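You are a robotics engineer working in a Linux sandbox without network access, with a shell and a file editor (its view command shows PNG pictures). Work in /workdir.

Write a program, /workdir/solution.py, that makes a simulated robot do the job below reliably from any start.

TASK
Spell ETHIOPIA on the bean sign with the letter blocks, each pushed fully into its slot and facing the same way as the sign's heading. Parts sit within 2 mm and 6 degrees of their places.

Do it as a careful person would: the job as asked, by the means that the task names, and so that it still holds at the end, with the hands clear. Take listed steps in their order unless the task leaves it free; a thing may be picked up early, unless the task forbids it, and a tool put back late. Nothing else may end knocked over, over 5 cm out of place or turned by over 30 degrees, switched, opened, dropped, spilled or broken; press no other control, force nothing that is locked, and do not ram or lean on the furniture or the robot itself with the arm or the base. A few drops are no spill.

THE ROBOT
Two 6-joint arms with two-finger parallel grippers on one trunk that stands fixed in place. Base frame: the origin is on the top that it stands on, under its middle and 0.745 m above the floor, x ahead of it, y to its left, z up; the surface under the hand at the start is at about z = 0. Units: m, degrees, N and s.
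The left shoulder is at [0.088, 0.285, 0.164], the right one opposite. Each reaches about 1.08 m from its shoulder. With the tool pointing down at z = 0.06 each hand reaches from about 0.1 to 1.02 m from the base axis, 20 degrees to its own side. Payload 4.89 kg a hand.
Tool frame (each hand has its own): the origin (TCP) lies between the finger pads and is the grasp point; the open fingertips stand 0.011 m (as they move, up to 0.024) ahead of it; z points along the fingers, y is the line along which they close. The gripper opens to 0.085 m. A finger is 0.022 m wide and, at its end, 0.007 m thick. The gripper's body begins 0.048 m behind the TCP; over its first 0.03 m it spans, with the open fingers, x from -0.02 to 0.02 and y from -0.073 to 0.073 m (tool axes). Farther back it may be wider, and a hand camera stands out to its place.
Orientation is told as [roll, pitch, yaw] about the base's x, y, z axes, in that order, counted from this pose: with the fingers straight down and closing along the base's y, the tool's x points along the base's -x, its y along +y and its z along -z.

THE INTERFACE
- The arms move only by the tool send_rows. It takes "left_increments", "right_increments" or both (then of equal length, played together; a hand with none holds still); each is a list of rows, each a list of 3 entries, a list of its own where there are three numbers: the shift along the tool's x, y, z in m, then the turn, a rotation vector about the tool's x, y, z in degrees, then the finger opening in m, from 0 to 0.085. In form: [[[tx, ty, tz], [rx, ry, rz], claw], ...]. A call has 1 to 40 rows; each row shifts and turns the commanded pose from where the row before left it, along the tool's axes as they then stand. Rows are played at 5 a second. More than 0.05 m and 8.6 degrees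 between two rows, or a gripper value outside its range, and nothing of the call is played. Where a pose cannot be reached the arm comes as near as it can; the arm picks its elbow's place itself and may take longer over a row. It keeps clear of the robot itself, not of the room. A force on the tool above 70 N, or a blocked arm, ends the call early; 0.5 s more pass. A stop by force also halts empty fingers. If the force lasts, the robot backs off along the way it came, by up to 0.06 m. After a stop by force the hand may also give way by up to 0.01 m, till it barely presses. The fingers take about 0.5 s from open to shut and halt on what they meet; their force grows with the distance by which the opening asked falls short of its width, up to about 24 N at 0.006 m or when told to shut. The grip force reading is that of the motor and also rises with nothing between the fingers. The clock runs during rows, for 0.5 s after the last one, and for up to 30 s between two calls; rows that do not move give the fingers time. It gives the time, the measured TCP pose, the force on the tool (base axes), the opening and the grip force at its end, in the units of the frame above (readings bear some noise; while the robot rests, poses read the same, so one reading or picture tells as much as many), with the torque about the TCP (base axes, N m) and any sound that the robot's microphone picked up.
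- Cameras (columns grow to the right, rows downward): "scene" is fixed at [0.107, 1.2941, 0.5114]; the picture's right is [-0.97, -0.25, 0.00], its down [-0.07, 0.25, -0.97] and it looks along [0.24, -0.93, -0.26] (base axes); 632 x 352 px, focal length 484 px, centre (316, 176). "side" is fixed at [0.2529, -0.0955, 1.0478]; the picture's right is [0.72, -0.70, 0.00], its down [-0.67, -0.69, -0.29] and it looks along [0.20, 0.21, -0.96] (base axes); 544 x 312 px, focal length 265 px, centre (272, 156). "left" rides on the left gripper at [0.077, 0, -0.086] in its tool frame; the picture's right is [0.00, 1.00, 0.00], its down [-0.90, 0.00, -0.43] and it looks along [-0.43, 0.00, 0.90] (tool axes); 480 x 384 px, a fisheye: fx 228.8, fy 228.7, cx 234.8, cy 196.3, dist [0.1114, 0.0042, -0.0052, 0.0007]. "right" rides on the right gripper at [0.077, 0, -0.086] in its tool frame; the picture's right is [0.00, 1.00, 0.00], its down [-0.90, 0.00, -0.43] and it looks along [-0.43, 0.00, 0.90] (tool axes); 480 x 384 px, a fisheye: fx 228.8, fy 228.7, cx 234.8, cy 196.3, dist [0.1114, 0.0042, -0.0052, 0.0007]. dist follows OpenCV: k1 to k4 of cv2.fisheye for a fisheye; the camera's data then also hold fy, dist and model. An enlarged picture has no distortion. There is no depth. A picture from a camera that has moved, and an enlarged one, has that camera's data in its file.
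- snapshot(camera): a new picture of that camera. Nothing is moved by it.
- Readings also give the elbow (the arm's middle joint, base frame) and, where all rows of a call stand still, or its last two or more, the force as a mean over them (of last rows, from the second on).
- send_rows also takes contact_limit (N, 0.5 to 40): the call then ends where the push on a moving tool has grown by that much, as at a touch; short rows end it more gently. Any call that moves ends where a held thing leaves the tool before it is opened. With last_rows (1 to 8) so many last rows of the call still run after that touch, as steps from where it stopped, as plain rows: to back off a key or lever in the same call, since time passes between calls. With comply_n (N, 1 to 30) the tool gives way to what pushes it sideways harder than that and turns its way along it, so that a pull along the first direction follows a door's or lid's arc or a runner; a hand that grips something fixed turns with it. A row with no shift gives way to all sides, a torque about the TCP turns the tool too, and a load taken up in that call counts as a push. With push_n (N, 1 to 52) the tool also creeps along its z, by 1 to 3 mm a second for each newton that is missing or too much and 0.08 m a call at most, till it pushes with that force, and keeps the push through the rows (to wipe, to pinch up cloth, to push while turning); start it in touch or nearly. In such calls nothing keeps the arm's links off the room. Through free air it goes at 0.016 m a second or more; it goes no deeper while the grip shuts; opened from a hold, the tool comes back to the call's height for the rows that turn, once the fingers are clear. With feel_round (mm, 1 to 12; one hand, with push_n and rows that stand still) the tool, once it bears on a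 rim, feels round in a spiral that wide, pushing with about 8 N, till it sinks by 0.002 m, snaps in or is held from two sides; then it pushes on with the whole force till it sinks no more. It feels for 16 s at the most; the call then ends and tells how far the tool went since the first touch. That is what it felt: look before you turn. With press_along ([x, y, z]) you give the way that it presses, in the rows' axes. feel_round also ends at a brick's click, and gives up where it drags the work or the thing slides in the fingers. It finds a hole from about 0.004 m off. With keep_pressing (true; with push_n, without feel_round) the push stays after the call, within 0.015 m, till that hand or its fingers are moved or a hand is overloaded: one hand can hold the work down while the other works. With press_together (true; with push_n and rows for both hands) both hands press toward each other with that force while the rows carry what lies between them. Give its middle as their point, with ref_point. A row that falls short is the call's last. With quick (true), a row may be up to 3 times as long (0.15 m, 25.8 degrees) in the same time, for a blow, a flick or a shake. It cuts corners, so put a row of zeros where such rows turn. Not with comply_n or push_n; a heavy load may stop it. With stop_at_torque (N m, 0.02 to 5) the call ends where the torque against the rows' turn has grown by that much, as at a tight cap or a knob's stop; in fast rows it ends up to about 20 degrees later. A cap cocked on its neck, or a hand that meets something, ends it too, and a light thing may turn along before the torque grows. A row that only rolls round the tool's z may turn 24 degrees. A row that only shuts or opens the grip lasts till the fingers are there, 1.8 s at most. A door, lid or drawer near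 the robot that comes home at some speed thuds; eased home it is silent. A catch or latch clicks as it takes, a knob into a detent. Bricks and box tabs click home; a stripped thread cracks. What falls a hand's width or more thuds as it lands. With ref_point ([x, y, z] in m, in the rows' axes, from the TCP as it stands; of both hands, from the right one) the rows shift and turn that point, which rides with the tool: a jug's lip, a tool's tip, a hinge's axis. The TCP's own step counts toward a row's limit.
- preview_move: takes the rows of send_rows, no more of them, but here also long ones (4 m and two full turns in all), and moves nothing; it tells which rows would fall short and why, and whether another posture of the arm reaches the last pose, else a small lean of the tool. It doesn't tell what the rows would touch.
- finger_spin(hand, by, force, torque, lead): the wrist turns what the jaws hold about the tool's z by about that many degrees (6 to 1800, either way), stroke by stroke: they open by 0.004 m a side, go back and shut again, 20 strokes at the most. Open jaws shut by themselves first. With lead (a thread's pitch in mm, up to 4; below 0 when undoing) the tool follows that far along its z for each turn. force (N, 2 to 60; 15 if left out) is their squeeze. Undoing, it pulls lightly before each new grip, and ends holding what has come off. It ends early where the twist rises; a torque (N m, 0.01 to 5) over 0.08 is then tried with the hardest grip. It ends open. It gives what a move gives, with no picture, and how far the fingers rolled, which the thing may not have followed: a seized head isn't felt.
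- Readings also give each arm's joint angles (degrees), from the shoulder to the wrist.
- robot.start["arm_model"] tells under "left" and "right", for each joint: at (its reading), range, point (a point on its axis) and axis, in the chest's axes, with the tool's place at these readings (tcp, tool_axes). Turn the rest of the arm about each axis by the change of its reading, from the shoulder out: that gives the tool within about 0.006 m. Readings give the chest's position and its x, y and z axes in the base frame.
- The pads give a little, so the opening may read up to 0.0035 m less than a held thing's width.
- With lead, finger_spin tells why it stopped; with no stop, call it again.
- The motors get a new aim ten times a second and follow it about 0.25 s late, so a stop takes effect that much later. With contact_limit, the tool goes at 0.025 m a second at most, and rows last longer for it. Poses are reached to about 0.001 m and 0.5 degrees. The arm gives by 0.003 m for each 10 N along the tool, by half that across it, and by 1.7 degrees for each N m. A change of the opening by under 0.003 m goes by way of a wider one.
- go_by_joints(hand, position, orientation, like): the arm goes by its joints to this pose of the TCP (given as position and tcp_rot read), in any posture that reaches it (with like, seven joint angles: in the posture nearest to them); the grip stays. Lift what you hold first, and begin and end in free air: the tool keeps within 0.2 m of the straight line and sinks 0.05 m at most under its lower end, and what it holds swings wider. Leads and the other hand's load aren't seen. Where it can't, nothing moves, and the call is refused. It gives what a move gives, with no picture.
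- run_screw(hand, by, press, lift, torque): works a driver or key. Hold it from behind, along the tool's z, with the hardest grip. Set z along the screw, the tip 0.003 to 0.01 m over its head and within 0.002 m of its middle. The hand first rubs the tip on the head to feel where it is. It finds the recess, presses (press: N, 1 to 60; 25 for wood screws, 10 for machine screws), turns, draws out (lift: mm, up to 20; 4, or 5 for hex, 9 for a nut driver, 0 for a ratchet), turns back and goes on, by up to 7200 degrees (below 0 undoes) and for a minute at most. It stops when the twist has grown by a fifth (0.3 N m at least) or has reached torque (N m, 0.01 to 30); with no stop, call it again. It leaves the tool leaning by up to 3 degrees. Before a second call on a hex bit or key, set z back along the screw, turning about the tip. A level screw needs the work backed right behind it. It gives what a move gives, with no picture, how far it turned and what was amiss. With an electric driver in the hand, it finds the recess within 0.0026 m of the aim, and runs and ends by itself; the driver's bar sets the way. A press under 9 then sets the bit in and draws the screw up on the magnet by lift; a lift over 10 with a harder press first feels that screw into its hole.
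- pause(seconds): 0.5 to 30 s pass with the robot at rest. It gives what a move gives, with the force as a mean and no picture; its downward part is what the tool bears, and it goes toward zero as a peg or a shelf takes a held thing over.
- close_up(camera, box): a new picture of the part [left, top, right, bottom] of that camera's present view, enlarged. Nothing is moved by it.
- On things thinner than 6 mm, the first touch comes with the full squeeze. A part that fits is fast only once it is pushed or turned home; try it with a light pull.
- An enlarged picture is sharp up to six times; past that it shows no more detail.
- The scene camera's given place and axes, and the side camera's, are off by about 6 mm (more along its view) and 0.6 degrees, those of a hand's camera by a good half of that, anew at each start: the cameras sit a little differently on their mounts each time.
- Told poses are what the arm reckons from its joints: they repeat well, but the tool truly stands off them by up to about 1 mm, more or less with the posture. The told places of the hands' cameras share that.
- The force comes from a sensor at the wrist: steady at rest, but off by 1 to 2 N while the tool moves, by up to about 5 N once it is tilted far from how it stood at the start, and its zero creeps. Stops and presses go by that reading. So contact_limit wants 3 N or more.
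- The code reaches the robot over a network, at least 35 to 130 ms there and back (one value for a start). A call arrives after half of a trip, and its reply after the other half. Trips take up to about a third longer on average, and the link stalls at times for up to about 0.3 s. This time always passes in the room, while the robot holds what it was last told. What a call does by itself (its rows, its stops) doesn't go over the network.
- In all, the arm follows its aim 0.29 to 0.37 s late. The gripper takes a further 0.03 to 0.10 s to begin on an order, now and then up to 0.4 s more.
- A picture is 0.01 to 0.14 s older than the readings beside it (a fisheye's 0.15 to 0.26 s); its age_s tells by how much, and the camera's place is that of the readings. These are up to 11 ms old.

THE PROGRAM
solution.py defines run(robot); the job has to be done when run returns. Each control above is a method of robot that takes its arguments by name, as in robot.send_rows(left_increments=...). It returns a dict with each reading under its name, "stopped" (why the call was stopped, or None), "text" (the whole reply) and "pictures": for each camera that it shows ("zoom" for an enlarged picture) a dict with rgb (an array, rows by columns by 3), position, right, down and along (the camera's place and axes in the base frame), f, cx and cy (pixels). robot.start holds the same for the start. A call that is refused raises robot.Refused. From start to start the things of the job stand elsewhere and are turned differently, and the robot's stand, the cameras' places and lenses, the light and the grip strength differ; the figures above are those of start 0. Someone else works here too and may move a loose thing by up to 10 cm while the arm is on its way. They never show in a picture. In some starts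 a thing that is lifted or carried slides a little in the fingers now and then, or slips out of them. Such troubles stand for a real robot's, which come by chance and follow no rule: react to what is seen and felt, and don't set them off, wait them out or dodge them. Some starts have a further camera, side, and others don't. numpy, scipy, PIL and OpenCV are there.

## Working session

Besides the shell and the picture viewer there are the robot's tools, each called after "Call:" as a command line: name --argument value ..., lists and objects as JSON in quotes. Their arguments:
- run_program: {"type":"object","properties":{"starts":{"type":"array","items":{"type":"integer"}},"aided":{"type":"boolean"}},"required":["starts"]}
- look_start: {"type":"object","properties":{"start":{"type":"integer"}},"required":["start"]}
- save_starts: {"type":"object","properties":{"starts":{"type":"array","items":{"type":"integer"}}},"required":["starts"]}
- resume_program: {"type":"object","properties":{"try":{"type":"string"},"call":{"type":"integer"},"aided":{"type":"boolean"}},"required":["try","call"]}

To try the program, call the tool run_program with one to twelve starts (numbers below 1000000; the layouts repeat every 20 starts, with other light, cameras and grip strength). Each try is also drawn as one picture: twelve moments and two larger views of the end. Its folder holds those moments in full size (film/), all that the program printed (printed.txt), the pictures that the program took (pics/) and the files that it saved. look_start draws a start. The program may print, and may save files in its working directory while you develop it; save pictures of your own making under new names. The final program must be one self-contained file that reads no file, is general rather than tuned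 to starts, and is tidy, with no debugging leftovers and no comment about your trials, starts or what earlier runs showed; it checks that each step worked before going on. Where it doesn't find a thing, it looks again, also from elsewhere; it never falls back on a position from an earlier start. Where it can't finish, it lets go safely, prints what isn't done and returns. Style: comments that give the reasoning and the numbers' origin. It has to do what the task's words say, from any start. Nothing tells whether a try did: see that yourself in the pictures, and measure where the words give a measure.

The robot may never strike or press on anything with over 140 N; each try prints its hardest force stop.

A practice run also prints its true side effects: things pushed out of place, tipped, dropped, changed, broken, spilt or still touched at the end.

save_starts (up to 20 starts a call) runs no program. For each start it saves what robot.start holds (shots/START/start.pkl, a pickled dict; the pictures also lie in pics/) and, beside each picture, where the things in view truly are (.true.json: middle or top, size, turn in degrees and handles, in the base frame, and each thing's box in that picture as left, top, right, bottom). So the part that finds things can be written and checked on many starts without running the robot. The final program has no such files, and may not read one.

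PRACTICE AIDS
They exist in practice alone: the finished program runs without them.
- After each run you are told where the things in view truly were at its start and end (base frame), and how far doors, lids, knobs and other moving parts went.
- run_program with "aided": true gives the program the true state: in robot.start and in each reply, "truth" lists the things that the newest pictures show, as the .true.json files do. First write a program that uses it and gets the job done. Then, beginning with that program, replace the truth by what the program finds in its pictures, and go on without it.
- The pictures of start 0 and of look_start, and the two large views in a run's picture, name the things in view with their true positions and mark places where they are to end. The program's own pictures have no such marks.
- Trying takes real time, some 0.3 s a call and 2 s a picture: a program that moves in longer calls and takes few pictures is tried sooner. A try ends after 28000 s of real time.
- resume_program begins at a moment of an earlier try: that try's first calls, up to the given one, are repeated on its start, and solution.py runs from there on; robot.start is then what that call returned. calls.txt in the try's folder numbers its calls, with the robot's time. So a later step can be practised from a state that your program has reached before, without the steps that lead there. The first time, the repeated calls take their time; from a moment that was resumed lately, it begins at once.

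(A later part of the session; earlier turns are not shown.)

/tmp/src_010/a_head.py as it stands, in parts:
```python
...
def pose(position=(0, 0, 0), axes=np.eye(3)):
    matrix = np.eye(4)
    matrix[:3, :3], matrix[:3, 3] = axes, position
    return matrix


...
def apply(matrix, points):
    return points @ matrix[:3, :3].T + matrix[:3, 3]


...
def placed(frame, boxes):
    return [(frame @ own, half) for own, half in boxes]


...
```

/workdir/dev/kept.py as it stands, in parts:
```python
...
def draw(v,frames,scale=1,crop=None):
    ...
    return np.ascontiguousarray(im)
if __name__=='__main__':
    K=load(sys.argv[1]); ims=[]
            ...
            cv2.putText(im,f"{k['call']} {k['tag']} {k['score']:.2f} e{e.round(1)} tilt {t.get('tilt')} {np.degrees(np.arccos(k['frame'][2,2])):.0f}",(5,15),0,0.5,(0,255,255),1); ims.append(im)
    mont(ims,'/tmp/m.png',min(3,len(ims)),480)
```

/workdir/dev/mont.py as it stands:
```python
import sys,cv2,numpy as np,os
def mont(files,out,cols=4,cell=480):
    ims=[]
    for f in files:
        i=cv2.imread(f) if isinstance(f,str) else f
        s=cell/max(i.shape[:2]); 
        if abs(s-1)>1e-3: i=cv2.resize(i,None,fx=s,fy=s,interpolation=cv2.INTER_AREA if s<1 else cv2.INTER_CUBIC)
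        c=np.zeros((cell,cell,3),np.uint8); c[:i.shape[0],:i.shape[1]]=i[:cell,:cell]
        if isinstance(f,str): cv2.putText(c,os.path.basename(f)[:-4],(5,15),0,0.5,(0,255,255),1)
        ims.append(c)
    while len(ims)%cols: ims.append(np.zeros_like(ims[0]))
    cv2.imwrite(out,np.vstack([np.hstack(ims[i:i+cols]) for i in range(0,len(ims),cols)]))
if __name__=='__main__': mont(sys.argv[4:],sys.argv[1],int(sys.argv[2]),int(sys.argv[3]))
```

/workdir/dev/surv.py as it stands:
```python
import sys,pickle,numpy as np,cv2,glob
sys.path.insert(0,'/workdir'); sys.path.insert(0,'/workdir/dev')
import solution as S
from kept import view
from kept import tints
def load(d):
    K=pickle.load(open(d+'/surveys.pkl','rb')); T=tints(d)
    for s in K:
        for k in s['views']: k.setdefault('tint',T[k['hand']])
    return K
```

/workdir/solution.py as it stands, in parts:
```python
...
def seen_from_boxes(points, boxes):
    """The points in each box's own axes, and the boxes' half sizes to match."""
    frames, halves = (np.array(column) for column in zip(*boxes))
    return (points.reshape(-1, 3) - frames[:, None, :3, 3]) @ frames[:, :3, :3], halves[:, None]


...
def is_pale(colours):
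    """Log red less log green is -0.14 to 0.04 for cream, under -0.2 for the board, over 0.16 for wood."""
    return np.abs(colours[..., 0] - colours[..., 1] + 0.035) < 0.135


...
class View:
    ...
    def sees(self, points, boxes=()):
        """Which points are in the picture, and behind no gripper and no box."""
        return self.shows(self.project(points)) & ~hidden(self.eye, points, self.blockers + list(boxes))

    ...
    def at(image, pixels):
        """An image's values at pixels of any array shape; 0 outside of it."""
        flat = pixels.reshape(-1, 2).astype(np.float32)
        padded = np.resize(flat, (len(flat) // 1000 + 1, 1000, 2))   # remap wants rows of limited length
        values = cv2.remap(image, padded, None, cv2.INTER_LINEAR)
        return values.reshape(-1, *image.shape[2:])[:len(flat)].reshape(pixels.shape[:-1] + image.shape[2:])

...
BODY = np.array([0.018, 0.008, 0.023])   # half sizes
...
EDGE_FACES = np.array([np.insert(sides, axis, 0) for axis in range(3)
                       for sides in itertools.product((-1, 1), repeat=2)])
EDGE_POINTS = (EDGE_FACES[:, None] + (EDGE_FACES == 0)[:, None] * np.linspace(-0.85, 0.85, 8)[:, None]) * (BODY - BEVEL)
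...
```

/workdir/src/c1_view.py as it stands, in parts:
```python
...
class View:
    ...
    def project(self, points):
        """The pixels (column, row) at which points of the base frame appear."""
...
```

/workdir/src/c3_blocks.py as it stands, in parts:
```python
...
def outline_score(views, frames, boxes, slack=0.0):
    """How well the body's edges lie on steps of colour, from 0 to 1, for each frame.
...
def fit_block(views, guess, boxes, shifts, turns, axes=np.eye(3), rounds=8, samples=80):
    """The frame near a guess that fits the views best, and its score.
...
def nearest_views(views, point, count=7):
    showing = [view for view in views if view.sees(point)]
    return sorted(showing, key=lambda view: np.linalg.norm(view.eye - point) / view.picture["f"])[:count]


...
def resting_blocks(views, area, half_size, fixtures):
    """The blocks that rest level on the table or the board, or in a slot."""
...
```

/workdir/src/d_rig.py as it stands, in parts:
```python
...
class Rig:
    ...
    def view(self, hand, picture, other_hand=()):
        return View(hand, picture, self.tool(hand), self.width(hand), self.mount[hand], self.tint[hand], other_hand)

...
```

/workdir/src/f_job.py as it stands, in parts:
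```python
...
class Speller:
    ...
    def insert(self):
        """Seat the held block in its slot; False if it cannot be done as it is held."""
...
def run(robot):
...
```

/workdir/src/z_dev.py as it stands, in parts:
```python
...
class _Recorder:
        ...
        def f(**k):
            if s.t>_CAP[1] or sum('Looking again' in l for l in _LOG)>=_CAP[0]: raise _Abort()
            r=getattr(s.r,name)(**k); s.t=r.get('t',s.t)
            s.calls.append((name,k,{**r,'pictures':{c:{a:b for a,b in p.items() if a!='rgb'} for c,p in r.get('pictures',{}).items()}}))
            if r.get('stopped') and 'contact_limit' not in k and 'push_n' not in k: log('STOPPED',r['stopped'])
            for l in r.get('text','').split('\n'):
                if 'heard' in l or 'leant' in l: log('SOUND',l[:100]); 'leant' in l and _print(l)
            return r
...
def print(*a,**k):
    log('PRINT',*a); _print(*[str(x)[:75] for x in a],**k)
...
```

```bash
cd /workdir && cat > dev/t_surv.py <<'EOF'
"""Level detection on all saved surveys; caches blocks."""
import sys,time; sys.path.insert(0,'/workdir/dev')
from surv import *
from multiprocessing import Pool
def one(a):
    d,i=a; s=load(d)[i]; vs=[view(k) for k in s['views']]; fx=S.placed(s['stand'],S.FIXTURES); t0=time.process_time()
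    bl=S.resting_blocks(vs,S.apply(s['stand'],0.1*S.Y),(0.24,0.48),fx)
    return [b.frame for b in bl],time.process_time()-t0
def match(s,frames):
    tr=[t for t in s['truth'] if 'letter' in t['name']]; u=[]
    for t in tr:
        if not any(x['name']==t['name'] and np.linalg.norm(np.subtract(x['centre'],t['centre']))<0.003 for x in u): u.append(t)
    miss,bad,used=[],[],set()
    for t in u:
        es=[np.linalg.norm(S.apply(f,-0.006*S.Z)-t['centre']) for f in frames]; j=int(np.argmin(es))
        rel=S.apply(np.linalg.inv(s['stand']),np.array(t['centre']))
        tl=np.degrees(np.arccos(np.clip(frames[j][2,2],-1,1)))
        if es[j]>0.016: miss.append(f"{t['name'][7]}({rel[0]:.3f},{rel[1]:.3f},{t['centre'][2]:.3f}) tilt {t['tilt']}")
        else:
            used.add(j)
            if es[j]>0.002 or abs(tl-t['tilt'])>4: bad.append(f"{t['name'][7]}({rel[0]:.3f},{rel[1]:.3f},{t['centre'][2]:.3f}) tilt {t['tilt']} vs {tl:.0f} err {es[j]*1000:.0f}")
    ghosts=[np.round(S.apply(np.linalg.inv(s['stand']),f[:3,3])+[0,0,S.SIGN_TOP],3).tolist() for j,f in enumerate(frames) if j not in used]
    return miss,bad,ghosts
if __name__=='__main__':
    jobs=[(d,i) for d in sorted(glob.glob(sys.argv[1])) for i in range(len(load(d)))]
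    res=Pool(2).map(one,jobs,1); pickle.dump(dict(zip(jobs,res)),open('/tmp/level.pkl','wb'))
    for (d,i),(fr,t) in zip(jobs,res):
        m,b,g=match(load(d)[i],fr); print(d[-11:],i,len(fr),f'{t:.1f}s','MISS' if m else '',*m,'BAD' if b else '',*b,'GHOST' if g else '',*g)
EOF
OMP_NUM_THREADS=1 python dev/t_surv.py 'runs/012_*'; grep -h setback runs/012_*/dev.txt | cut -c1-120
```

```text
012_start14 0 12 8.0s   
012_start14 1 12 8.1s  BAD t(0.119,0.161,0.029) tilt 90 vs 90 err 9 
012_start14 2 13 7.9s MISS o(0.148,0.000,0.065) tilt 90 BAD t(0.119,0.160,0.029) tilt 90 vs 90 err 9 GHOST [0.157, 0.02, 0.047] [0.146, -0.009, 0.047]
012_start14 3 12 7.8s  BAD t(0.119,0.161,0.029) tilt 90 vs 90 err 9 
012_start14 4 12 7.7s  BAD t(0.119,0.161,0.029) tilt 90 vs 90 err 9 o(-0.142,0.204,0.015) tilt 90 vs 90 err 7 
012_start14 5 10 7.6s MISS h(-0.026,0.003,0.111) tilt 90 i(-0.021,0.001,0.074) tilt 0 BAD t(0.119,0.161,0.029) tilt 90 vs 90 err 9 o(-0.142,0.204,0.015) tilt 90 vs 90 err 7 c(0.161,0.141,0.047) tilt 24 vs 0 err 9 
012_start14 6 10 7.6s MISS h(-0.026,0.003,0.111) tilt 90 i(-0.021,0.001,0.074) tilt 0 BAD t(0.119,0.161,0.029) tilt 90 vs 90 err 9 o(-0.142,0.204,0.015) tilt 90 vs 90 err 7 c(0.161,0.141,0.047) tilt 24 vs 0 err 10 
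012_start14 7 10 7.6s MISS h(-0.026,0.003,0.111) tilt 90 i(-0.021,0.001,0.074) tilt 0 BAD t(0.119,0.161,0.029) tilt 90 vs 90 err 9 o(-0.142,0.204,0.015) tilt 90 vs 90 err 7 c(0.161,0.141,0.047) tilt 24 vs 0 err 9 
012_start16 0 12 7.8s   
012_start16 1 12 7.5s   
012_start16 2 11 7.4s MISS p(0.031,0.056,0.050) tilt 61  
012_start16 3 13 7.4s MISS e(0.049,-0.017,0.065) tilt 90 BAD o(0.091,0.084,0.032) tilt 90 vs 90 err 8 GHOST [0.039, -0.013, 0.047] [0.083, 0.09, 0.018]
012_start16 4 13 7.7s MISS e(0.065,0.021,0.065) tilt 90 BAD t(-0.025,0.078,0.029) tilt 81 vs 90 err 12 GHOST [0.073, 0.016, 0.051] [0.047, 0.034, 0.047]
012_start16 5 12 7.6s MISS e(0.009,-0.032,0.065) tilt 90  GHOST [0.027, -0.019, 0.051]
012_start16 6 12 7.2s MISS e(0.009,-0.032,0.065) tilt 90  GHOST [0.028, -0.019, 0.047]
012_start16 7 13 7.3s MISS e(0.009,-0.032,0.065) tilt 90  GHOST [0.026, -0.019, 0.051] [0.001, -0.039, 0.047]
/012_start3 0 12 7.3s   
/012_start3 1 12 7.4s   
/012_start3 2 12 7.5s   
/012_start3 3 12 7.9s MISS i(0.046,0.091,0.032) tilt 117  GHOST [0.033, 0.098, 0.018]
/012_start3 4 13 8.0s MISS i(0.045,0.091,0.032) tilt 116 BAD t(0.085,0.132,0.036) tilt 90 vs 90 err 11 GHOST [0.084, 0.12, 0.03] [0.031, 0.098, 0.018]
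/012_start3 5 12 7.9s MISS h(0.079,0.079,0.020) tilt 90 BAD t(0.085,0.133,0.036) tilt 90 vs 90 err 11 i(0.045,0.090,0.032) tilt 114 vs 90 err 12 GHOST [0.084, 0.121, 0.03]
/012_start3 6 11 8.0s MISS i(0.045,0.089,0.032) tilt 114  
/012_start3 7 13 8.3s  BAD t(0.093,0.122,0.036) tilt 90 vs 90 err 12 h(0.079,0.078,0.020) tilt 90 vs 90 err 12 GHOST [0.088, 0.113, 0.018]
/012_start6 0 12 8.2s   
/012_start6 1 12 8.2s   
/012_start6 2 12 8.1s  BAD e(0.232,0.218,0.016) tilt 90 vs 90 err 8 i(0.063,0.095,0.029) tilt 66 vs 90 err 9 
/012_start6 3 11 8.1s MISS e(0.232,0.218,0.016) tilt 90 BAD i(0.063,0.095,0.029) tilt 66 vs 90 err 9 
/012_start6 4 12 8.0s  BAD e(0.229,0.219,0.015) tilt 90 vs 90 err 7 i(0.062,0.095,0.029) tilt 66 vs 90 err 9 
/012_start6 5 12 8.0s  BAD e(0.230,0.218,0.015) tilt 90 vs 90 err 7 i(0.063,0.095,0.029) tilt 66 vs 90 err 9 
/012_start6 6 12 8.0s  BAD e(0.230,0.218,0.015) tilt 90 vs 90 err 7 i(0.063,0.095,0.029) tilt 66 vs 90 err 9 
/012_start6 7 12 8.0s  BAD e(0.230,0.218,0.015) tilt 90 vs 90 err 7 i(0.063,0.095,0.029) tilt 66 vs 90 err 9 
/012_start8 0 12 7.9s   
/012_start8 1 12 8.0s  BAD t(0.120,0.201,0.015) tilt 70 vs 90 err 7 
/012_start8 2 11 8.1s MISS i(-0.159,0.146,0.051) tilt 26 BAD t(0.120,0.202,0.015) tilt 70 vs 90 err 7 k(-0.162,0.126,0.046) tilt 13 vs 0 err 7 
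/012_start8 3 12 8.1s  BAD t(0.120,0.201,0.015) tilt 70 vs 90 err 7 i(-0.159,0.146,0.051) tilt 26 vs 0 err 12 k(-0.162,0.126,0.046) tilt 13 vs 0 err 7 
/012_start8 4 11 7.9s MISS i(-0.159,0.145,0.051) tilt 26 BAD t(0.120,0.201,0.015) tilt 70 vs 90 err 7 k(-0.162,0.125,0.046) tilt 13 vs 0 err 7 
/012_start8 5 12 8.1s  BAD t(0.120,0.201,0.015) tilt 70 vs 90 err 7 i(-0.159,0.145,0.051) tilt 26 vs 0 err 13 k(-0.162,0.125,0.046) tilt 13 vs 0 err 7 
/012_start8 6 11 7.9s MISS i(-0.159,0.145,0.051) tilt 26 BAD t(0.120,0.201,0.015) tilt 70 vs 90 err 7 k(-0.162,0.125,0.046) tilt 13 vs 0 err 7 
/012_start8 7 11 7.9s MISS i(-0.159,0.145,0.051) tilt 26 BAD t(0.120,0.201,0.015) tilt 70 vs 90 err 7 k(-0.162,0.125,0.046) tilt 13 vs 0 err 7 
/012_start9 0 12 8.1s   
/012_start9 1 10 8.2s MISS i(0.012,0.253,0.008) tilt 90 a(-0.081,0.157,0.032) tilt 117 BAD p(0.009,0.215,0.018) tilt 112 vs 90 err 2 
/012_start9 2 10 8.1s MISS h(0.148,0.004,0.075) tilt 90 a(-0.081,0.158,0.032) tilt 117  
/012_start9 3 11 8.2s MISS h(0.148,0.005,0.075) tilt 90 BAD o(0.108,0.208,0.013) tilt 99 vs 90 err 5 p(-0.078,0.095,0.028) tilt 63 vs 90 err 8 a(-0.079,0.188,0.019) tilt 110 vs 90 err 2 
/012_start9 4 11 8.1s MISS h(0.148,0.004,0.075) tilt 90 BAD o(0.108,0.207,0.013) tilt 99 vs 90 err 5 p(-0.078,0.095,0.028) tilt 63 vs 90 err 8 a(-0.079,0.188,0.019) tilt 110 vs 90 err 1 
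/012_start9 5 11 8.1s MISS h(0.148,0.005,0.075) tilt 90 BAD o(0.108,0.208,0.013) tilt 99 vs 90 err 5 p(-0.078,0.095,0.028) tilt 63 vs 90 err 8 a(-0.079,0.188,0.019) tilt 110 vs 90 err 2 
/012_start9 6 11 8.0s MISS h(0.148,0.005,0.075) tilt 90 BAD o(0.108,0.208,0.013) tilt 99 vs 90 err 5 p(-0.078,0.095,0.028) tilt 63 vs 90 err 8 a(-0.079,0.188,0.019) tilt 110 vs 90 err 1 
/012_start9 7 11 7.9s MISS h(0.148,0.005,0.075) tilt 90 BAD o(0.108,0.208,0.013) tilt 99 vs 90 err 5 p(-0.078,0.095,0.028) tilt 63 vs 90 err 8 a(-0.079,0.188,0.019) tilt 110 vs 90 err 2 
 190.8 #111 setback the block I is not where it was
 409.3 #219 setback the block E is not where it was
 493.7 #261 setback the block E is not where it was
 497.7 #264 setback the block E is not where it was
 600.2 #315 setback the block E is not where it was
 663.4 #347 setback the block E is not where it was
 667.9 #350 setback the block E is not where it was
 672.3 #353 setback the block E is not where it was
 731.8 #385 setback the block E is not where it was
 736.2 #388 setback the block E is not where it was
 740.7 #391 setback the block E is not where it was
 561.9 #285 setback the block E is not where it was
 675.0 #340 setback the right fingers are 0 mm apart, not 16
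 818.6 #411 setback the right fingers met something on their way to a block
 829.6 #416 setback the right fingers met something on their way to a block
 840.6 #421 setback the right fingers met something on their way to a block
 314.0 #172 setback the block E is not where it was
 401.1 #216 setback the right fingers met something on their way to a block
 411.4 #221 setback the right fingers met something on their way to a block
 512.9 #273 setback the left fingers met something on their way to a block
 597.0 #315 setback the right fingers met something on their way to a block
 609.7 #320 setback the right fingers met something on their way to a block
 692.6 #360 setback the block E is not where it was
 695.9 #363 setback the block E is not where it was
 777.9 #405 setback the right fingers met something on their way to a block
 788.5 #410 setback the right fingers met something on their way to a block
 401.5 #211 setback the block E is not where it was
 405.3 #214 setback the block E is not where it was
 468.8 #248 setback the right fingers met something on their way to a block
 483.1 #254 setback the left fingers met something on their way to a block
 491.0 #257 setback the block E is not where it was
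 552.0 #289 setback the block E is not where it was
 555.7 #292 setback the block E is not where it was
 559.5 #295 setback the block E is not where it was
 619.1 #327 setback the block E is not where it was
 623.0 #330 setback the block E is not where it was
 626.8 #333 setback the block E is not where it was
 688.3 #365 setback the block E is not where it was
 692.1 #368 setback the block E is not where it was
 695.9 #371 setback the block E is not where it was
 145.4 #97 setback stopped in row 6 (left hand): the held thing left the tool; the commanded pose is now the measured on
 369.0 #214 setback the block E is not where it was
 372.6 #217 setback the block E is not where it was
 458.7 #257 setback the block E is not where it was
 462.3 #260 setback the block E is not where it was
 527.4 #292 setback the block E is not where it was
 531.0 #295 setback the block E is not where it was
 534.6 #298 setback the block E is not where it was
 598.5 #330 setback the block E is not where it was
 602.1 #333 setback the block E is not where it was
 605.9 #336 setback the block E is not where it was
 670.9 #368 setback the block E is not where it was
 674.5 #371 setback the block E is not where it was
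 678.3 #374 setback the block E is not where it was
 461.3 #260 setback the block O is not where it was
 464.9 #263 setback the block O is not where it was
 468.4 #266 setback the block O is not where it was
 532.0 #298 setback the block O is not where it was
 535.9 #301 setback the block O is not where it was
 539.5 #304 setback the block O is not where it was
 603.4 #336 setback the block O is not where it was
 607.1 #339 setback the block O is not where it was
 611.0 #342 setback the block O is not where it was
 674.8 #374 setback the block O is not where it was
 678.5 #377 setback the block O is not where it was
 682.1 #380 setback the block O is not where it was
```

```bash
cd /workdir && cat > dev/show.py <<'EOF'
import sys; sys.path.insert(0,'/workdir/dev')
from surv import *
from kept import draw
from mont import mont
def crops(s,vs,point,frames,n=4,label=''):
    ims=[]
    for v in S.nearest_views(vs,point,n):
        im=draw(v,[(S.pose(point+S.Z*5),(0,0,0))][:0]+[(f,(0,0,255)) for f in frames if np.linalg.norm(f[:3,3]-point)<0.07],3)
        c=(v.project(point)*3).astype(int); k=160; im=cv2.copyMakeBorder(im,k,k,k,k,0); im=np.ascontiguousarray(im[c[1]:c[1]+2*k,c[0]:c[0]+2*k])
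        cv2.putText(im,label,(3,12),0,0.45,(0,255,255),1); ims.append(im)
    return ims+[0*ims[0]]*(n-len(ims))
if __name__=='__main__':
    L=pickle.load(open(sys.argv[1],'rb')); ims=[]
    for a in sys.argv[2:]:
        n,i,x,y,z=a.split(','); d=f'runs/012_start{n}' if n.isdigit() else 'runs/'+n; s=load(d)[int(i)]; vs=[view(k) for k in s['views']]
        p=S.apply(s['stand'],np.array([float(x),float(y),float(z)-S.SIGN_TOP])); ims+=crops(s,vs,p,L[d,int(i)][0],3,a)
    mont(ims,'/tmp/m.png',6,320)
EOF
python dev/show.py /tmp/level.pkl 14,5,-0.026,0.003,0.1 14,5,0.161,0.141,0.047 3,4,0.06,0.11,0.03 9,3,0.148,0.005,0.075 9,3,-0.079,0.188,0.019 8,2,-0.16,0.135,0.05 6,4,0.229,0.219,0.015 16,2,0.031,0.056,0.05
```

```text
(no output)
```

View /tmp/m.png

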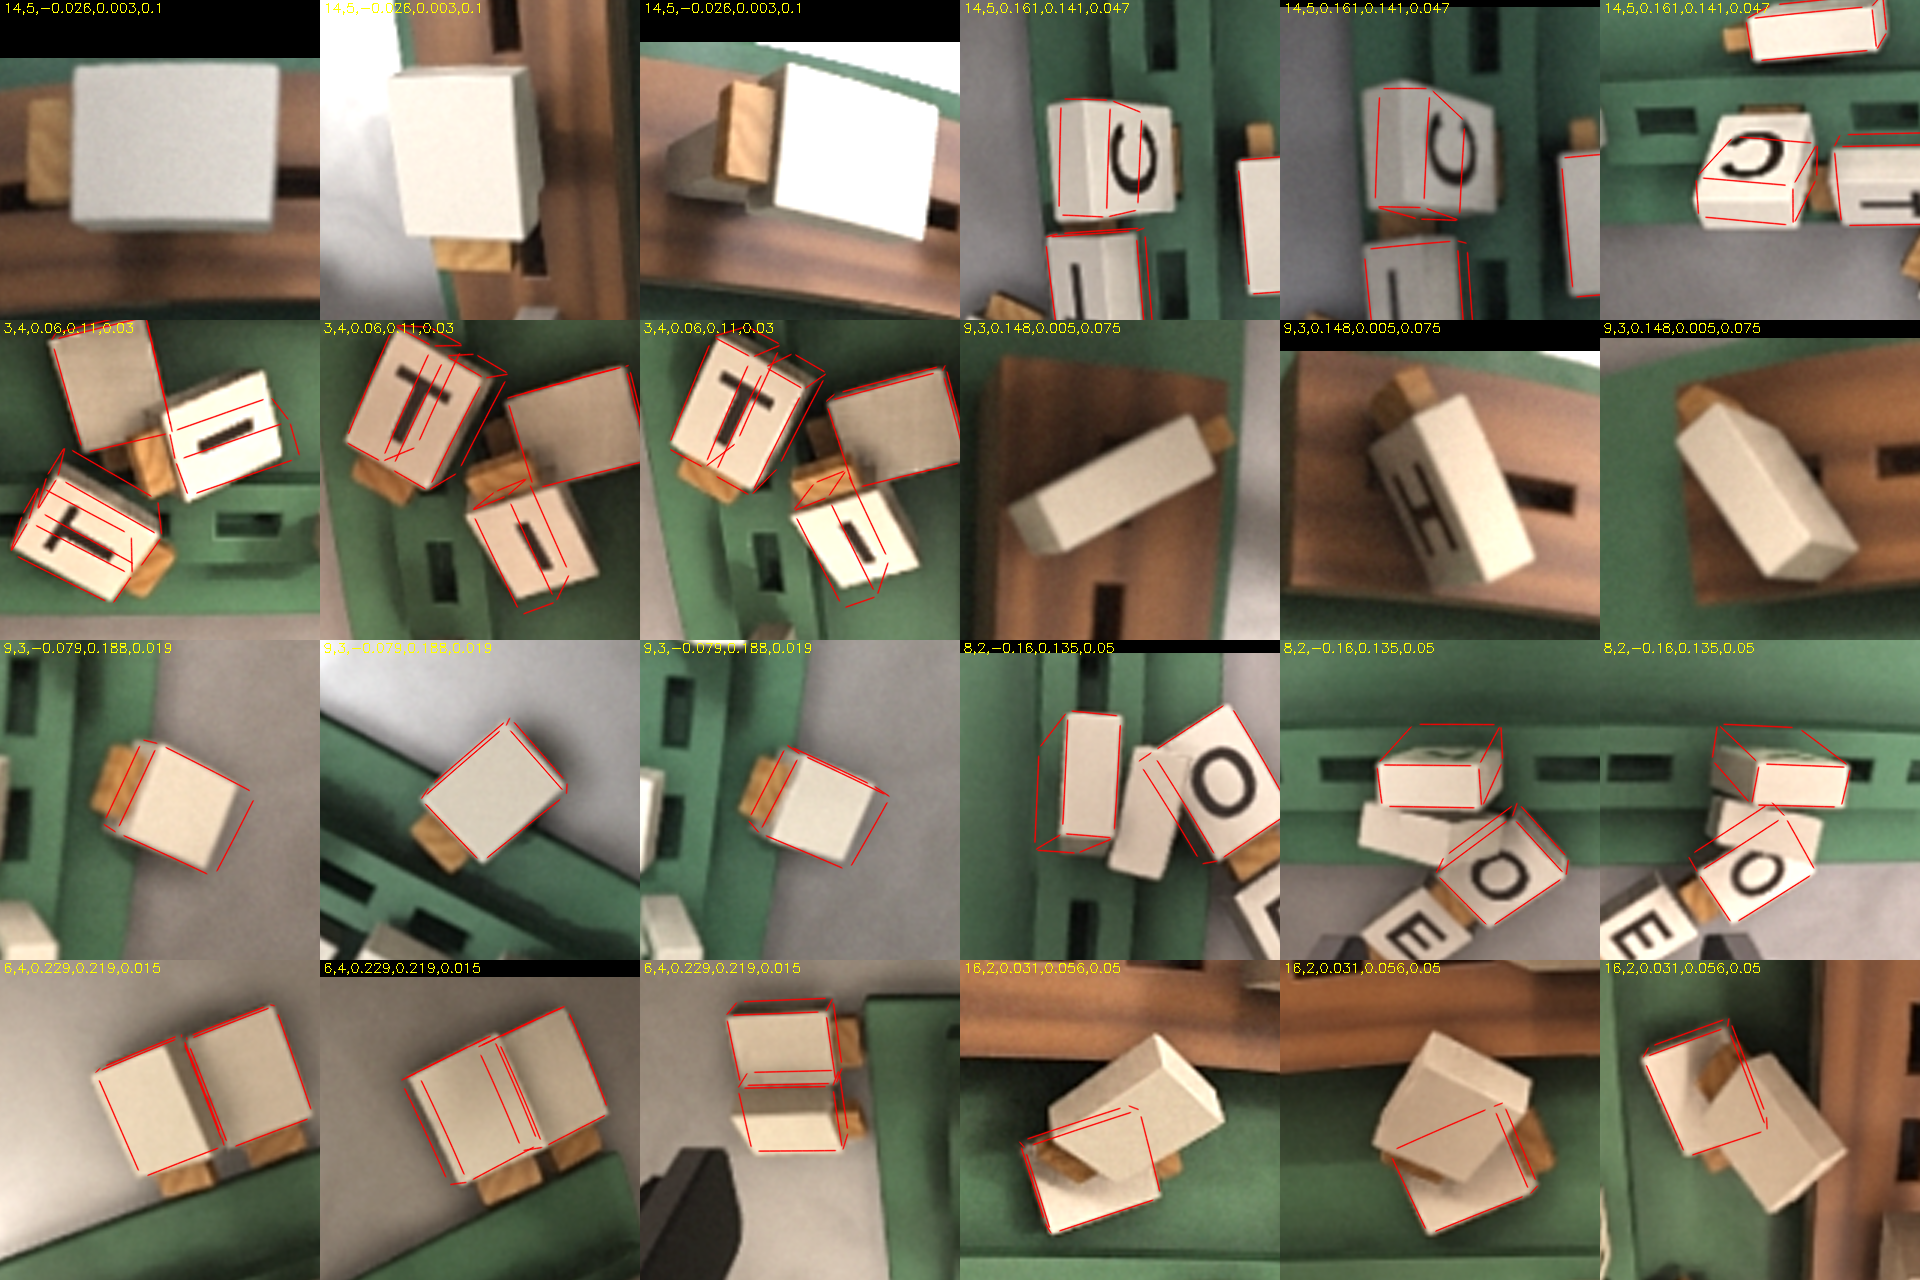

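```bash
cd /workdir && cat > /tmp/t_seed.py <<'EOF'
import sys,time; sys.path.insert(0,'/workdir/dev')
from surv import *
import cProfile,pstats
s=load('runs/012_start3')[4]; vs=[view(k) for k in s['views']]; fx=S.placed(s['stand'],S.FIXTURES)
cProfile.run("S.resting_blocks(vs,S.apply(s['stand'],0.1*S.Y),(0.24,0.48),fx)",'/tmp/prof')
pstats.Stats('/tmp/prof').sort_stats('cumtime').print_stats(14)
L=pickle.load(open('/tmp/level.pkl','rb')); good=[];bad=[]
for (d,i),(fr,t) in L.items():
    if i not in (0,2,3,5,7): continue
    s=load(d)[i]; vs=[view(k) for k in s['views']]; fx=S.placed(s['stand'],S.FIXTURES); tr=[t for t in s['truth'] if 'letter' in t['name']]
    for f in fr:
        bx=[p for g in fr if g is not f for p in S.placed(g,S.BLOCK_BOXES)]
        sc=S.outline_score(S.nearest_views(vs,f[:3,3]),f[None],fx+bx)[0]
        t=min(tr,key=lambda t:np.linalg.norm(S.apply(f,-0.006*S.Z)-t['centre'])); e=np.linalg.norm(S.apply(f,-0.006*S.Z)-t['centre'])
        (good if e<0.002 and abs(np.degrees(np.arccos(np.clip(f[2,2],-1,1)))-t['tilt'])<4 else bad).append(sc)
print(np.percentile(good,[0,1,5,10,25,50,75]).round(2),len(good)); print(np.sort(bad).round(2))
EOF
OMP_NUM_THREADS=1 python /tmp/t_seed.py | grep -v '^$'
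```

```text
Wed Dec 23 16:25:51 2026    /tmp/prof
         233574 function calls (233572 primitive calls) in 6.905 seconds
   Ordered by: cumulative time
   List reduced from 253 to 14 due to restriction <14>
   ncalls  tottime  percall  cumtime  percall filename:lineno(function)
        1    0.000    0.000    6.905    6.905 {built-in method builtins.exec}
        1    0.000    0.000    6.905    6.905 <string>:1(<module>)
        1    0.000    0.000    6.905    6.905 /workdir/solution.py:658(resting_blocks)
        1    0.111    0.111    6.119    6.119 /workdir/solution.py:617(top_faces)
      768    4.387    0.006    4.387    0.006 {filter2D}
        8    0.359    0.045    1.444    0.180 /workdir/solution.py:593(edge_field)
    10798    0.926    0.000    0.926    0.000 {method 'reduce' of 'numpy.ufunc' objects}
       14    0.008    0.001    0.724    0.052 /workdir/solution.py:548(fit_block)
       98    0.070    0.001    0.694    0.007 /workdir/solution.py:524(outline_score)
      994    0.001    0.000    0.549    0.001 {method 'mean' of 'numpy.ndarray' objects}
      980    0.004    0.000    0.399    0.000 /workdir/solution.py:339(sees)
      210    0.003    0.000    0.394    0.002 /workdir/solution.py:359(colours)
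      980    0.064    0.000    0.337    0.000 /workdir/solution.py:112(hidden)
[0.57 0.63 0.66 0.68 0.71 0.74 0.76] 302
[0.52 0.53 0.55 0.55 0.55 0.55 0.56 0.57 0.57 0.58 0.58 0.59 0.59 0.6
 0.6  0.6  0.61 0.61 0.61 0.62 0.62 0.63 0.63 0.63 0.64 0.64 0.64 0.64
 0.64 0.65 0.65 0.65 0.65 0.66 0.66 0.66 0.67 0.68 0.69 0.69 0.69 0.69
 0.71 0.71 0.71 0.72 0.73 0.73 0.73]
```

```bash
cd /workdir && cat > dev/askew.py <<'EOF'
import sys,time; sys.path.insert(0,'/workdir/dev')
from surv import *
from solution import *
from t_surv import match
def distances(points, boxes):
    local, halves = seen_from_boxes(points, boxes)
    beyond = np.moveaxis(np.abs(local) - halves, -1, 0).copy()
    return np.min(np.linalg.norm(np.maximum(beyond, 0), axis=0) + np.minimum(beyond.max(axis=0), 0), axis=0).reshape(points.shape[:-1])
PALE=[True]
def outline_score(views, frames, boxes, slack=0.0):
    total, weight = 0, 4.0
    ends = np.float32(np.einsum("fij,epj->pefi", frames[:, :3, :3], EDGE_POINTS[:, ::7],optimize=True) + frames[:, :3, 3])
    for view in views:
        eye = np.einsum("fi,fij->jf", view.eye - frames[:, :3, 3], frames[:, :3, :3])
        seen = (EDGE_FACES[..., None] * eye > BODY[:, None]).any(axis=1)
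        if boxes is not None:
            seen = seen & view.sees(apply(frames[0], EDGE_POINTS), boxes).T.reshape(2, 4, 12, 1).all(axis=1)
        else: seen=seen&np.ones((2,1,1),bool)
        first, last = view.project(ends).view(np.complex64)
        across = 1j * (last - first) / (np.abs(last - first) + 1e-6)
        across *= np.hypot(1.4 * view.blur, slack * view.picture["f"] / np.linalg.norm(eye[:, 0]))
        pixels = first + np.linspace(0, 1, 8, dtype=np.float32)[:, None, None, None] * (last - first)
        sides = [view.at(view.shade, (pixels + side).view(np.float32)).reshape(2, 4, 12, -1, 3).mean(axis=1) for side in (across, -across)]
        contrast = np.sqrt((sides[0] - sides[1]) ** 2 @ np.full(3, 1 / 3, np.float32))
        if PALE[0]: contrast *= is_pale(sides[0]) | is_pale(sides[1])
        total = total + (seen * contrast / (contrast + 0.08)).sum(axis=(0, 1))
        weight = weight + seen.sum(axis=(0, 1))
    return total / weight
if __name__=='__main__':
    s=load('runs/012_start3')[4]; vs=[view(k) for k in s['views']]; fx=S.placed(s['stand'],S.FIXTURES)
    L=pickle.load(open('/tmp/level.pkl','rb')); fr=L['runs/012_start3',4][0]
    for f in fr:
        nv=nearest_views(vs,f[:3,3]); PALE[0]=False; a=outline_score(nv,f[None],fx); PALE[0]=True; print(S.outline_score(nv,f[None],fx),a,outline_score(nv,f[None],fx))
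    F=np.tile(f,(3000,1,1))
    for fn in (S.outline_score,outline_score):
        t0=time.time(); fn(nv,F,fx); print(time.time()-t0)
    import cProfile,pstats
    cProfile.run("outline_score(nv,F,fx)",'/tmp/prof'); pstats.Stats('/tmp/prof').sort_stats('tottime').print_stats(8)
EOF
OMP_NUM_THREADS=1 python dev/askew.py | grep -v '^$' | cut -c1-150
```

```text
[0.69932474] [0.69966882] [0.64157931]
[0.76364231] [0.76306834] [0.74953815]
[0.71964135] [0.72035423] [0.72035423]
[0.75695441] [0.75685272] [0.75685272]
[0.73015058] [0.73044683] [0.7176513]
[0.76817126] [0.76847292] [0.72086041]
[0.7357522] [0.73720044] [0.71600171]
[0.73817979] [0.73785885] [0.73785885]
[0.74702587] [0.74697137] [0.74697137]
[0.76245517] [0.76335659] [0.71151013]
[0.66640843] [0.67140961] [0.59551024]
[0.6014665] [0.60283866] [0.49315213]
[0.64835604] [0.64778958] [0.62960052]
0.19622802734375
0.05430269241333008
Wed Dec 23 16:27:00 2026    /tmp/prof
         1636 function calls in 0.052 seconds
   Ordered by: internal time
   List reduced from 117 to 8 due to restriction <8>
   ncalls  tottime  percall  cumtime  percall filename:lineno(function)
       14    0.016    0.001    0.016    0.001 {remap}
        1    0.011    0.011    0.052    0.052 /workdir/dev/askew.py:10(outline_score)
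       77    0.007    0.000    0.007    0.000 {method 'reduce' of 'numpy.ufunc' objects}
       14    0.006    0.000    0.008    0.001 /workdir/solution.py:317(project)
       35    0.001    0.000    0.001    0.000 {method 'astype' of 'numpy.ndarray' objects}
```

```bash
cd /workdir && cat > /tmp/t_search.py <<'EOF'
import sys; sys.path.insert(0,'/workdir/dev')
from askew import *
import askew
S.outline_score=askew.outline_score
from multiprocessing import Pool
CORE=np.array(list(itertools.product((-1,1),repeat=3))+[(0,0,0)])*BODY
def search(views,place,boxes,n,sched,gate,keep=10):
    random=np.random.default_rng(0)
    frames=np.tile(pose(place),(n,1,1)); frames[:,:3,:3]=Rotation.random(n,random).as_matrix()
    PALE[0]=gate
    for shift,turn,slack,count in sched:
        frames=np.repeat(frames,count//len(frames),axis=0); m=len(frames)
        frames[:,:3,3]+=random.normal(0,shift,(m,3))
        frames[:,:3,:3]=Rotation.from_rotvec(random.normal(0,turn,(m,3)),degrees=True).as_matrix()@frames[:,:3,:3]
        sunk=np.minimum(distances(np.einsum("fij,pj->pfi",frames[:,:3,:3],CORE)+frames[:,:3,3],boxes).min(axis=0)+slack,0)
        merit=outline_score(views,frames,None,slack)+20*sunk
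        frames=frames[np.argsort(-merit)[:m//keep]]
    PALE[0]=False
    return frames[0]
CFG=eval(sys.argv[1])
def one(a):
    d,i=a; s=load(d)[i]; vs=[view(k) for k in s['views']]; fx=S.placed(s['stand'],S.FIXTURES); out=[]; rnd=np.random.default_rng(i)
    fr=L[d,i][0]; seen=[]
    for t in s['truth']:
        if 'letter' not in t['name']: continue
        c=np.array(t['centre'])
        if any(np.linalg.norm(c-x)<0.003 for x in seen): continue
        seen.append(c)
        if any(np.linalg.norm(apply(f,-0.006*Z)-c)<0.002 and abs(np.degrees(np.arccos(np.clip(f[2,2],-1,1)))-t['tilt'])<4 for f in fr): continue
        if FIRST.get((d,t['name'],tuple((c/0.004).round())))!=i: continue
        row=[]
        for cfg in CFG:
          ok=0
          for rep in range(3):
            seed=c+np.random.default_rng(rep).normal(0,0.005,3); nv=nearest_views(vs,seed); t0=time.process_time()
            f=search(nv,seed,fx,*cfg); f,sc=fit_block(nv,f,fx,[0.001]*3,[3]*3); dt=time.process_time()-t0
            e=min(np.linalg.norm(apply(f,k*0.006*Z)-c) for k in (-1,1)); ok+=e<0.002
          row.append((ok,round(sc,2),round(e*1000,1),round(dt,1)))
        out.append((d[-7:],i,t['name'][7],t['tilt'],row))
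    return out
L=pickle.load(open('/tmp/level.pkl','rb')); FIRST={}
for (d,i) in L:
    for t in load(d)[i]['truth']: FIRST.setdefault((d,t['name'],tuple((np.array(t['centre'])/0.004).round())),i)
res=[r for o in Pool(2).map(one,list(L),1) for r in o]
for r in res: print(*r[:4],*[tuple(map(float,x)) for x in r[4]])
print(np.sum([[x[0] for x in r[4]] for r in res],0),3*len(res))
EOF
OMP_NUM_THREADS=1 python /tmp/t_search.py '[(10000,[(0.008,0,0.004,10000),(0.003,10,0.003,5000),(0.002,6,0.002,5000),(0.001,4,0.001,2000)],g) for g in (True,False)]'
```

```text
start14 1 t 90 (2.0, 0.72, 1.0, 0.6) (1.0, 0.72, 2.5, 0.5)
start14 2 o 90 (3.0, 0.79, 0.8, 0.6) (3.0, 0.79, 0.9, 0.6)
start14 4 o 90 (3.0, 0.68, 0.7, 0.5) (3.0, 0.68, 1.6, 0.5)
start14 5 h 90 (3.0, 0.67, 0.9, 0.4) (2.0, 0.57, 4.4, 0.4)
start14 5 c 24 (3.0, 0.75, 1.2, 0.5) (1.0, 0.74, 2.8, 0.5)
start16 2 p 61 (3.0, 0.78, 0.9, 0.5) (3.0, 0.78, 0.6, 0.5)
start16 3 e 90 (2.0, 0.73, 0.9, 0.5) (2.0, 0.74, 0.2, 0.5)
start16 3 o 90 (3.0, 0.81, 0.6, 0.5) (3.0, 0.81, 0.8, 0.5)
start16 4 e 90 (3.0, 0.8, 0.3, 0.5) (3.0, 0.8, 0.4, 0.5)
start16 4 t 81 (3.0, 0.8, 0.6, 0.5) (3.0, 0.81, 0.4, 0.6)
start16 5 e 90 (2.0, 0.65, 5.5, 0.6) (3.0, 0.67, 0.9, 0.6)
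_start3 3 i 117 (1.0, 0.77, 1.3, 0.6) (2.0, 0.77, 1.1, 0.5)
_start3 4 t 90 (3.0, 0.81, 1.1, 0.5) (3.0, 0.82, 0.4, 0.5)
_start3 5 h 90 (3.0, 0.76, 1.2, 0.5) (3.0, 0.76, 1.4, 0.5)
_start3 7 t 90 (2.0, 0.8, 1.4, 0.5) (2.0, 0.8, 1.5, 0.5)
_start6 2 e 90 (1.0, 0.65, 2.1, 0.6) (2.0, 0.65, 1.7, 0.6)
_start6 2 i 66 (3.0, 0.82, 1.0, 0.5) (3.0, 0.82, 0.4, 0.5)
_start6 4 e 90 (3.0, 0.7, 1.0, 0.5) (3.0, 0.7, 1.0, 0.5)
_start8 1 t 70 (3.0, 0.75, 1.3, 0.5) (3.0, 0.76, 0.9, 0.5)
_start8 2 i 26 (3.0, 0.76, 0.3, 0.5) (3.0, 0.76, 0.4, 0.6)
_start8 2 k 13 (2.0, 0.7, 1.5, 0.5) (3.0, 0.7, 1.8, 0.5)
_start9 1 i 90 (0.0, 0.62, 3.7, 0.5) (0.0, 0.63, 2.7, 0.5)
_start9 1 p 112 (3.0, 0.73, 1.3, 0.6) (2.0, 0.7, 3.0, 0.6)
_start9 1 a 117 (3.0, 0.73, 0.3, 0.6) (3.0, 0.74, 0.4, 0.6)
_start9 2 h 90 (3.0, 0.75, 0.4, 0.5) (3.0, 0.74, 0.6, 0.5)
_start9 3 o 99 (1.0, 0.68, 0.7, 0.5) (0.0, 0.7, 6.1, 0.5)
_start9 3 p 63 (2.0, 0.79, 1.2, 0.6) (3.0, 0.79, 1.6, 0.6)
_start9 3 a 110 (3.0, 0.69, 0.8, 0.6) (3.0, 0.68, 1.3, 0.5)
[69 68] 84
```

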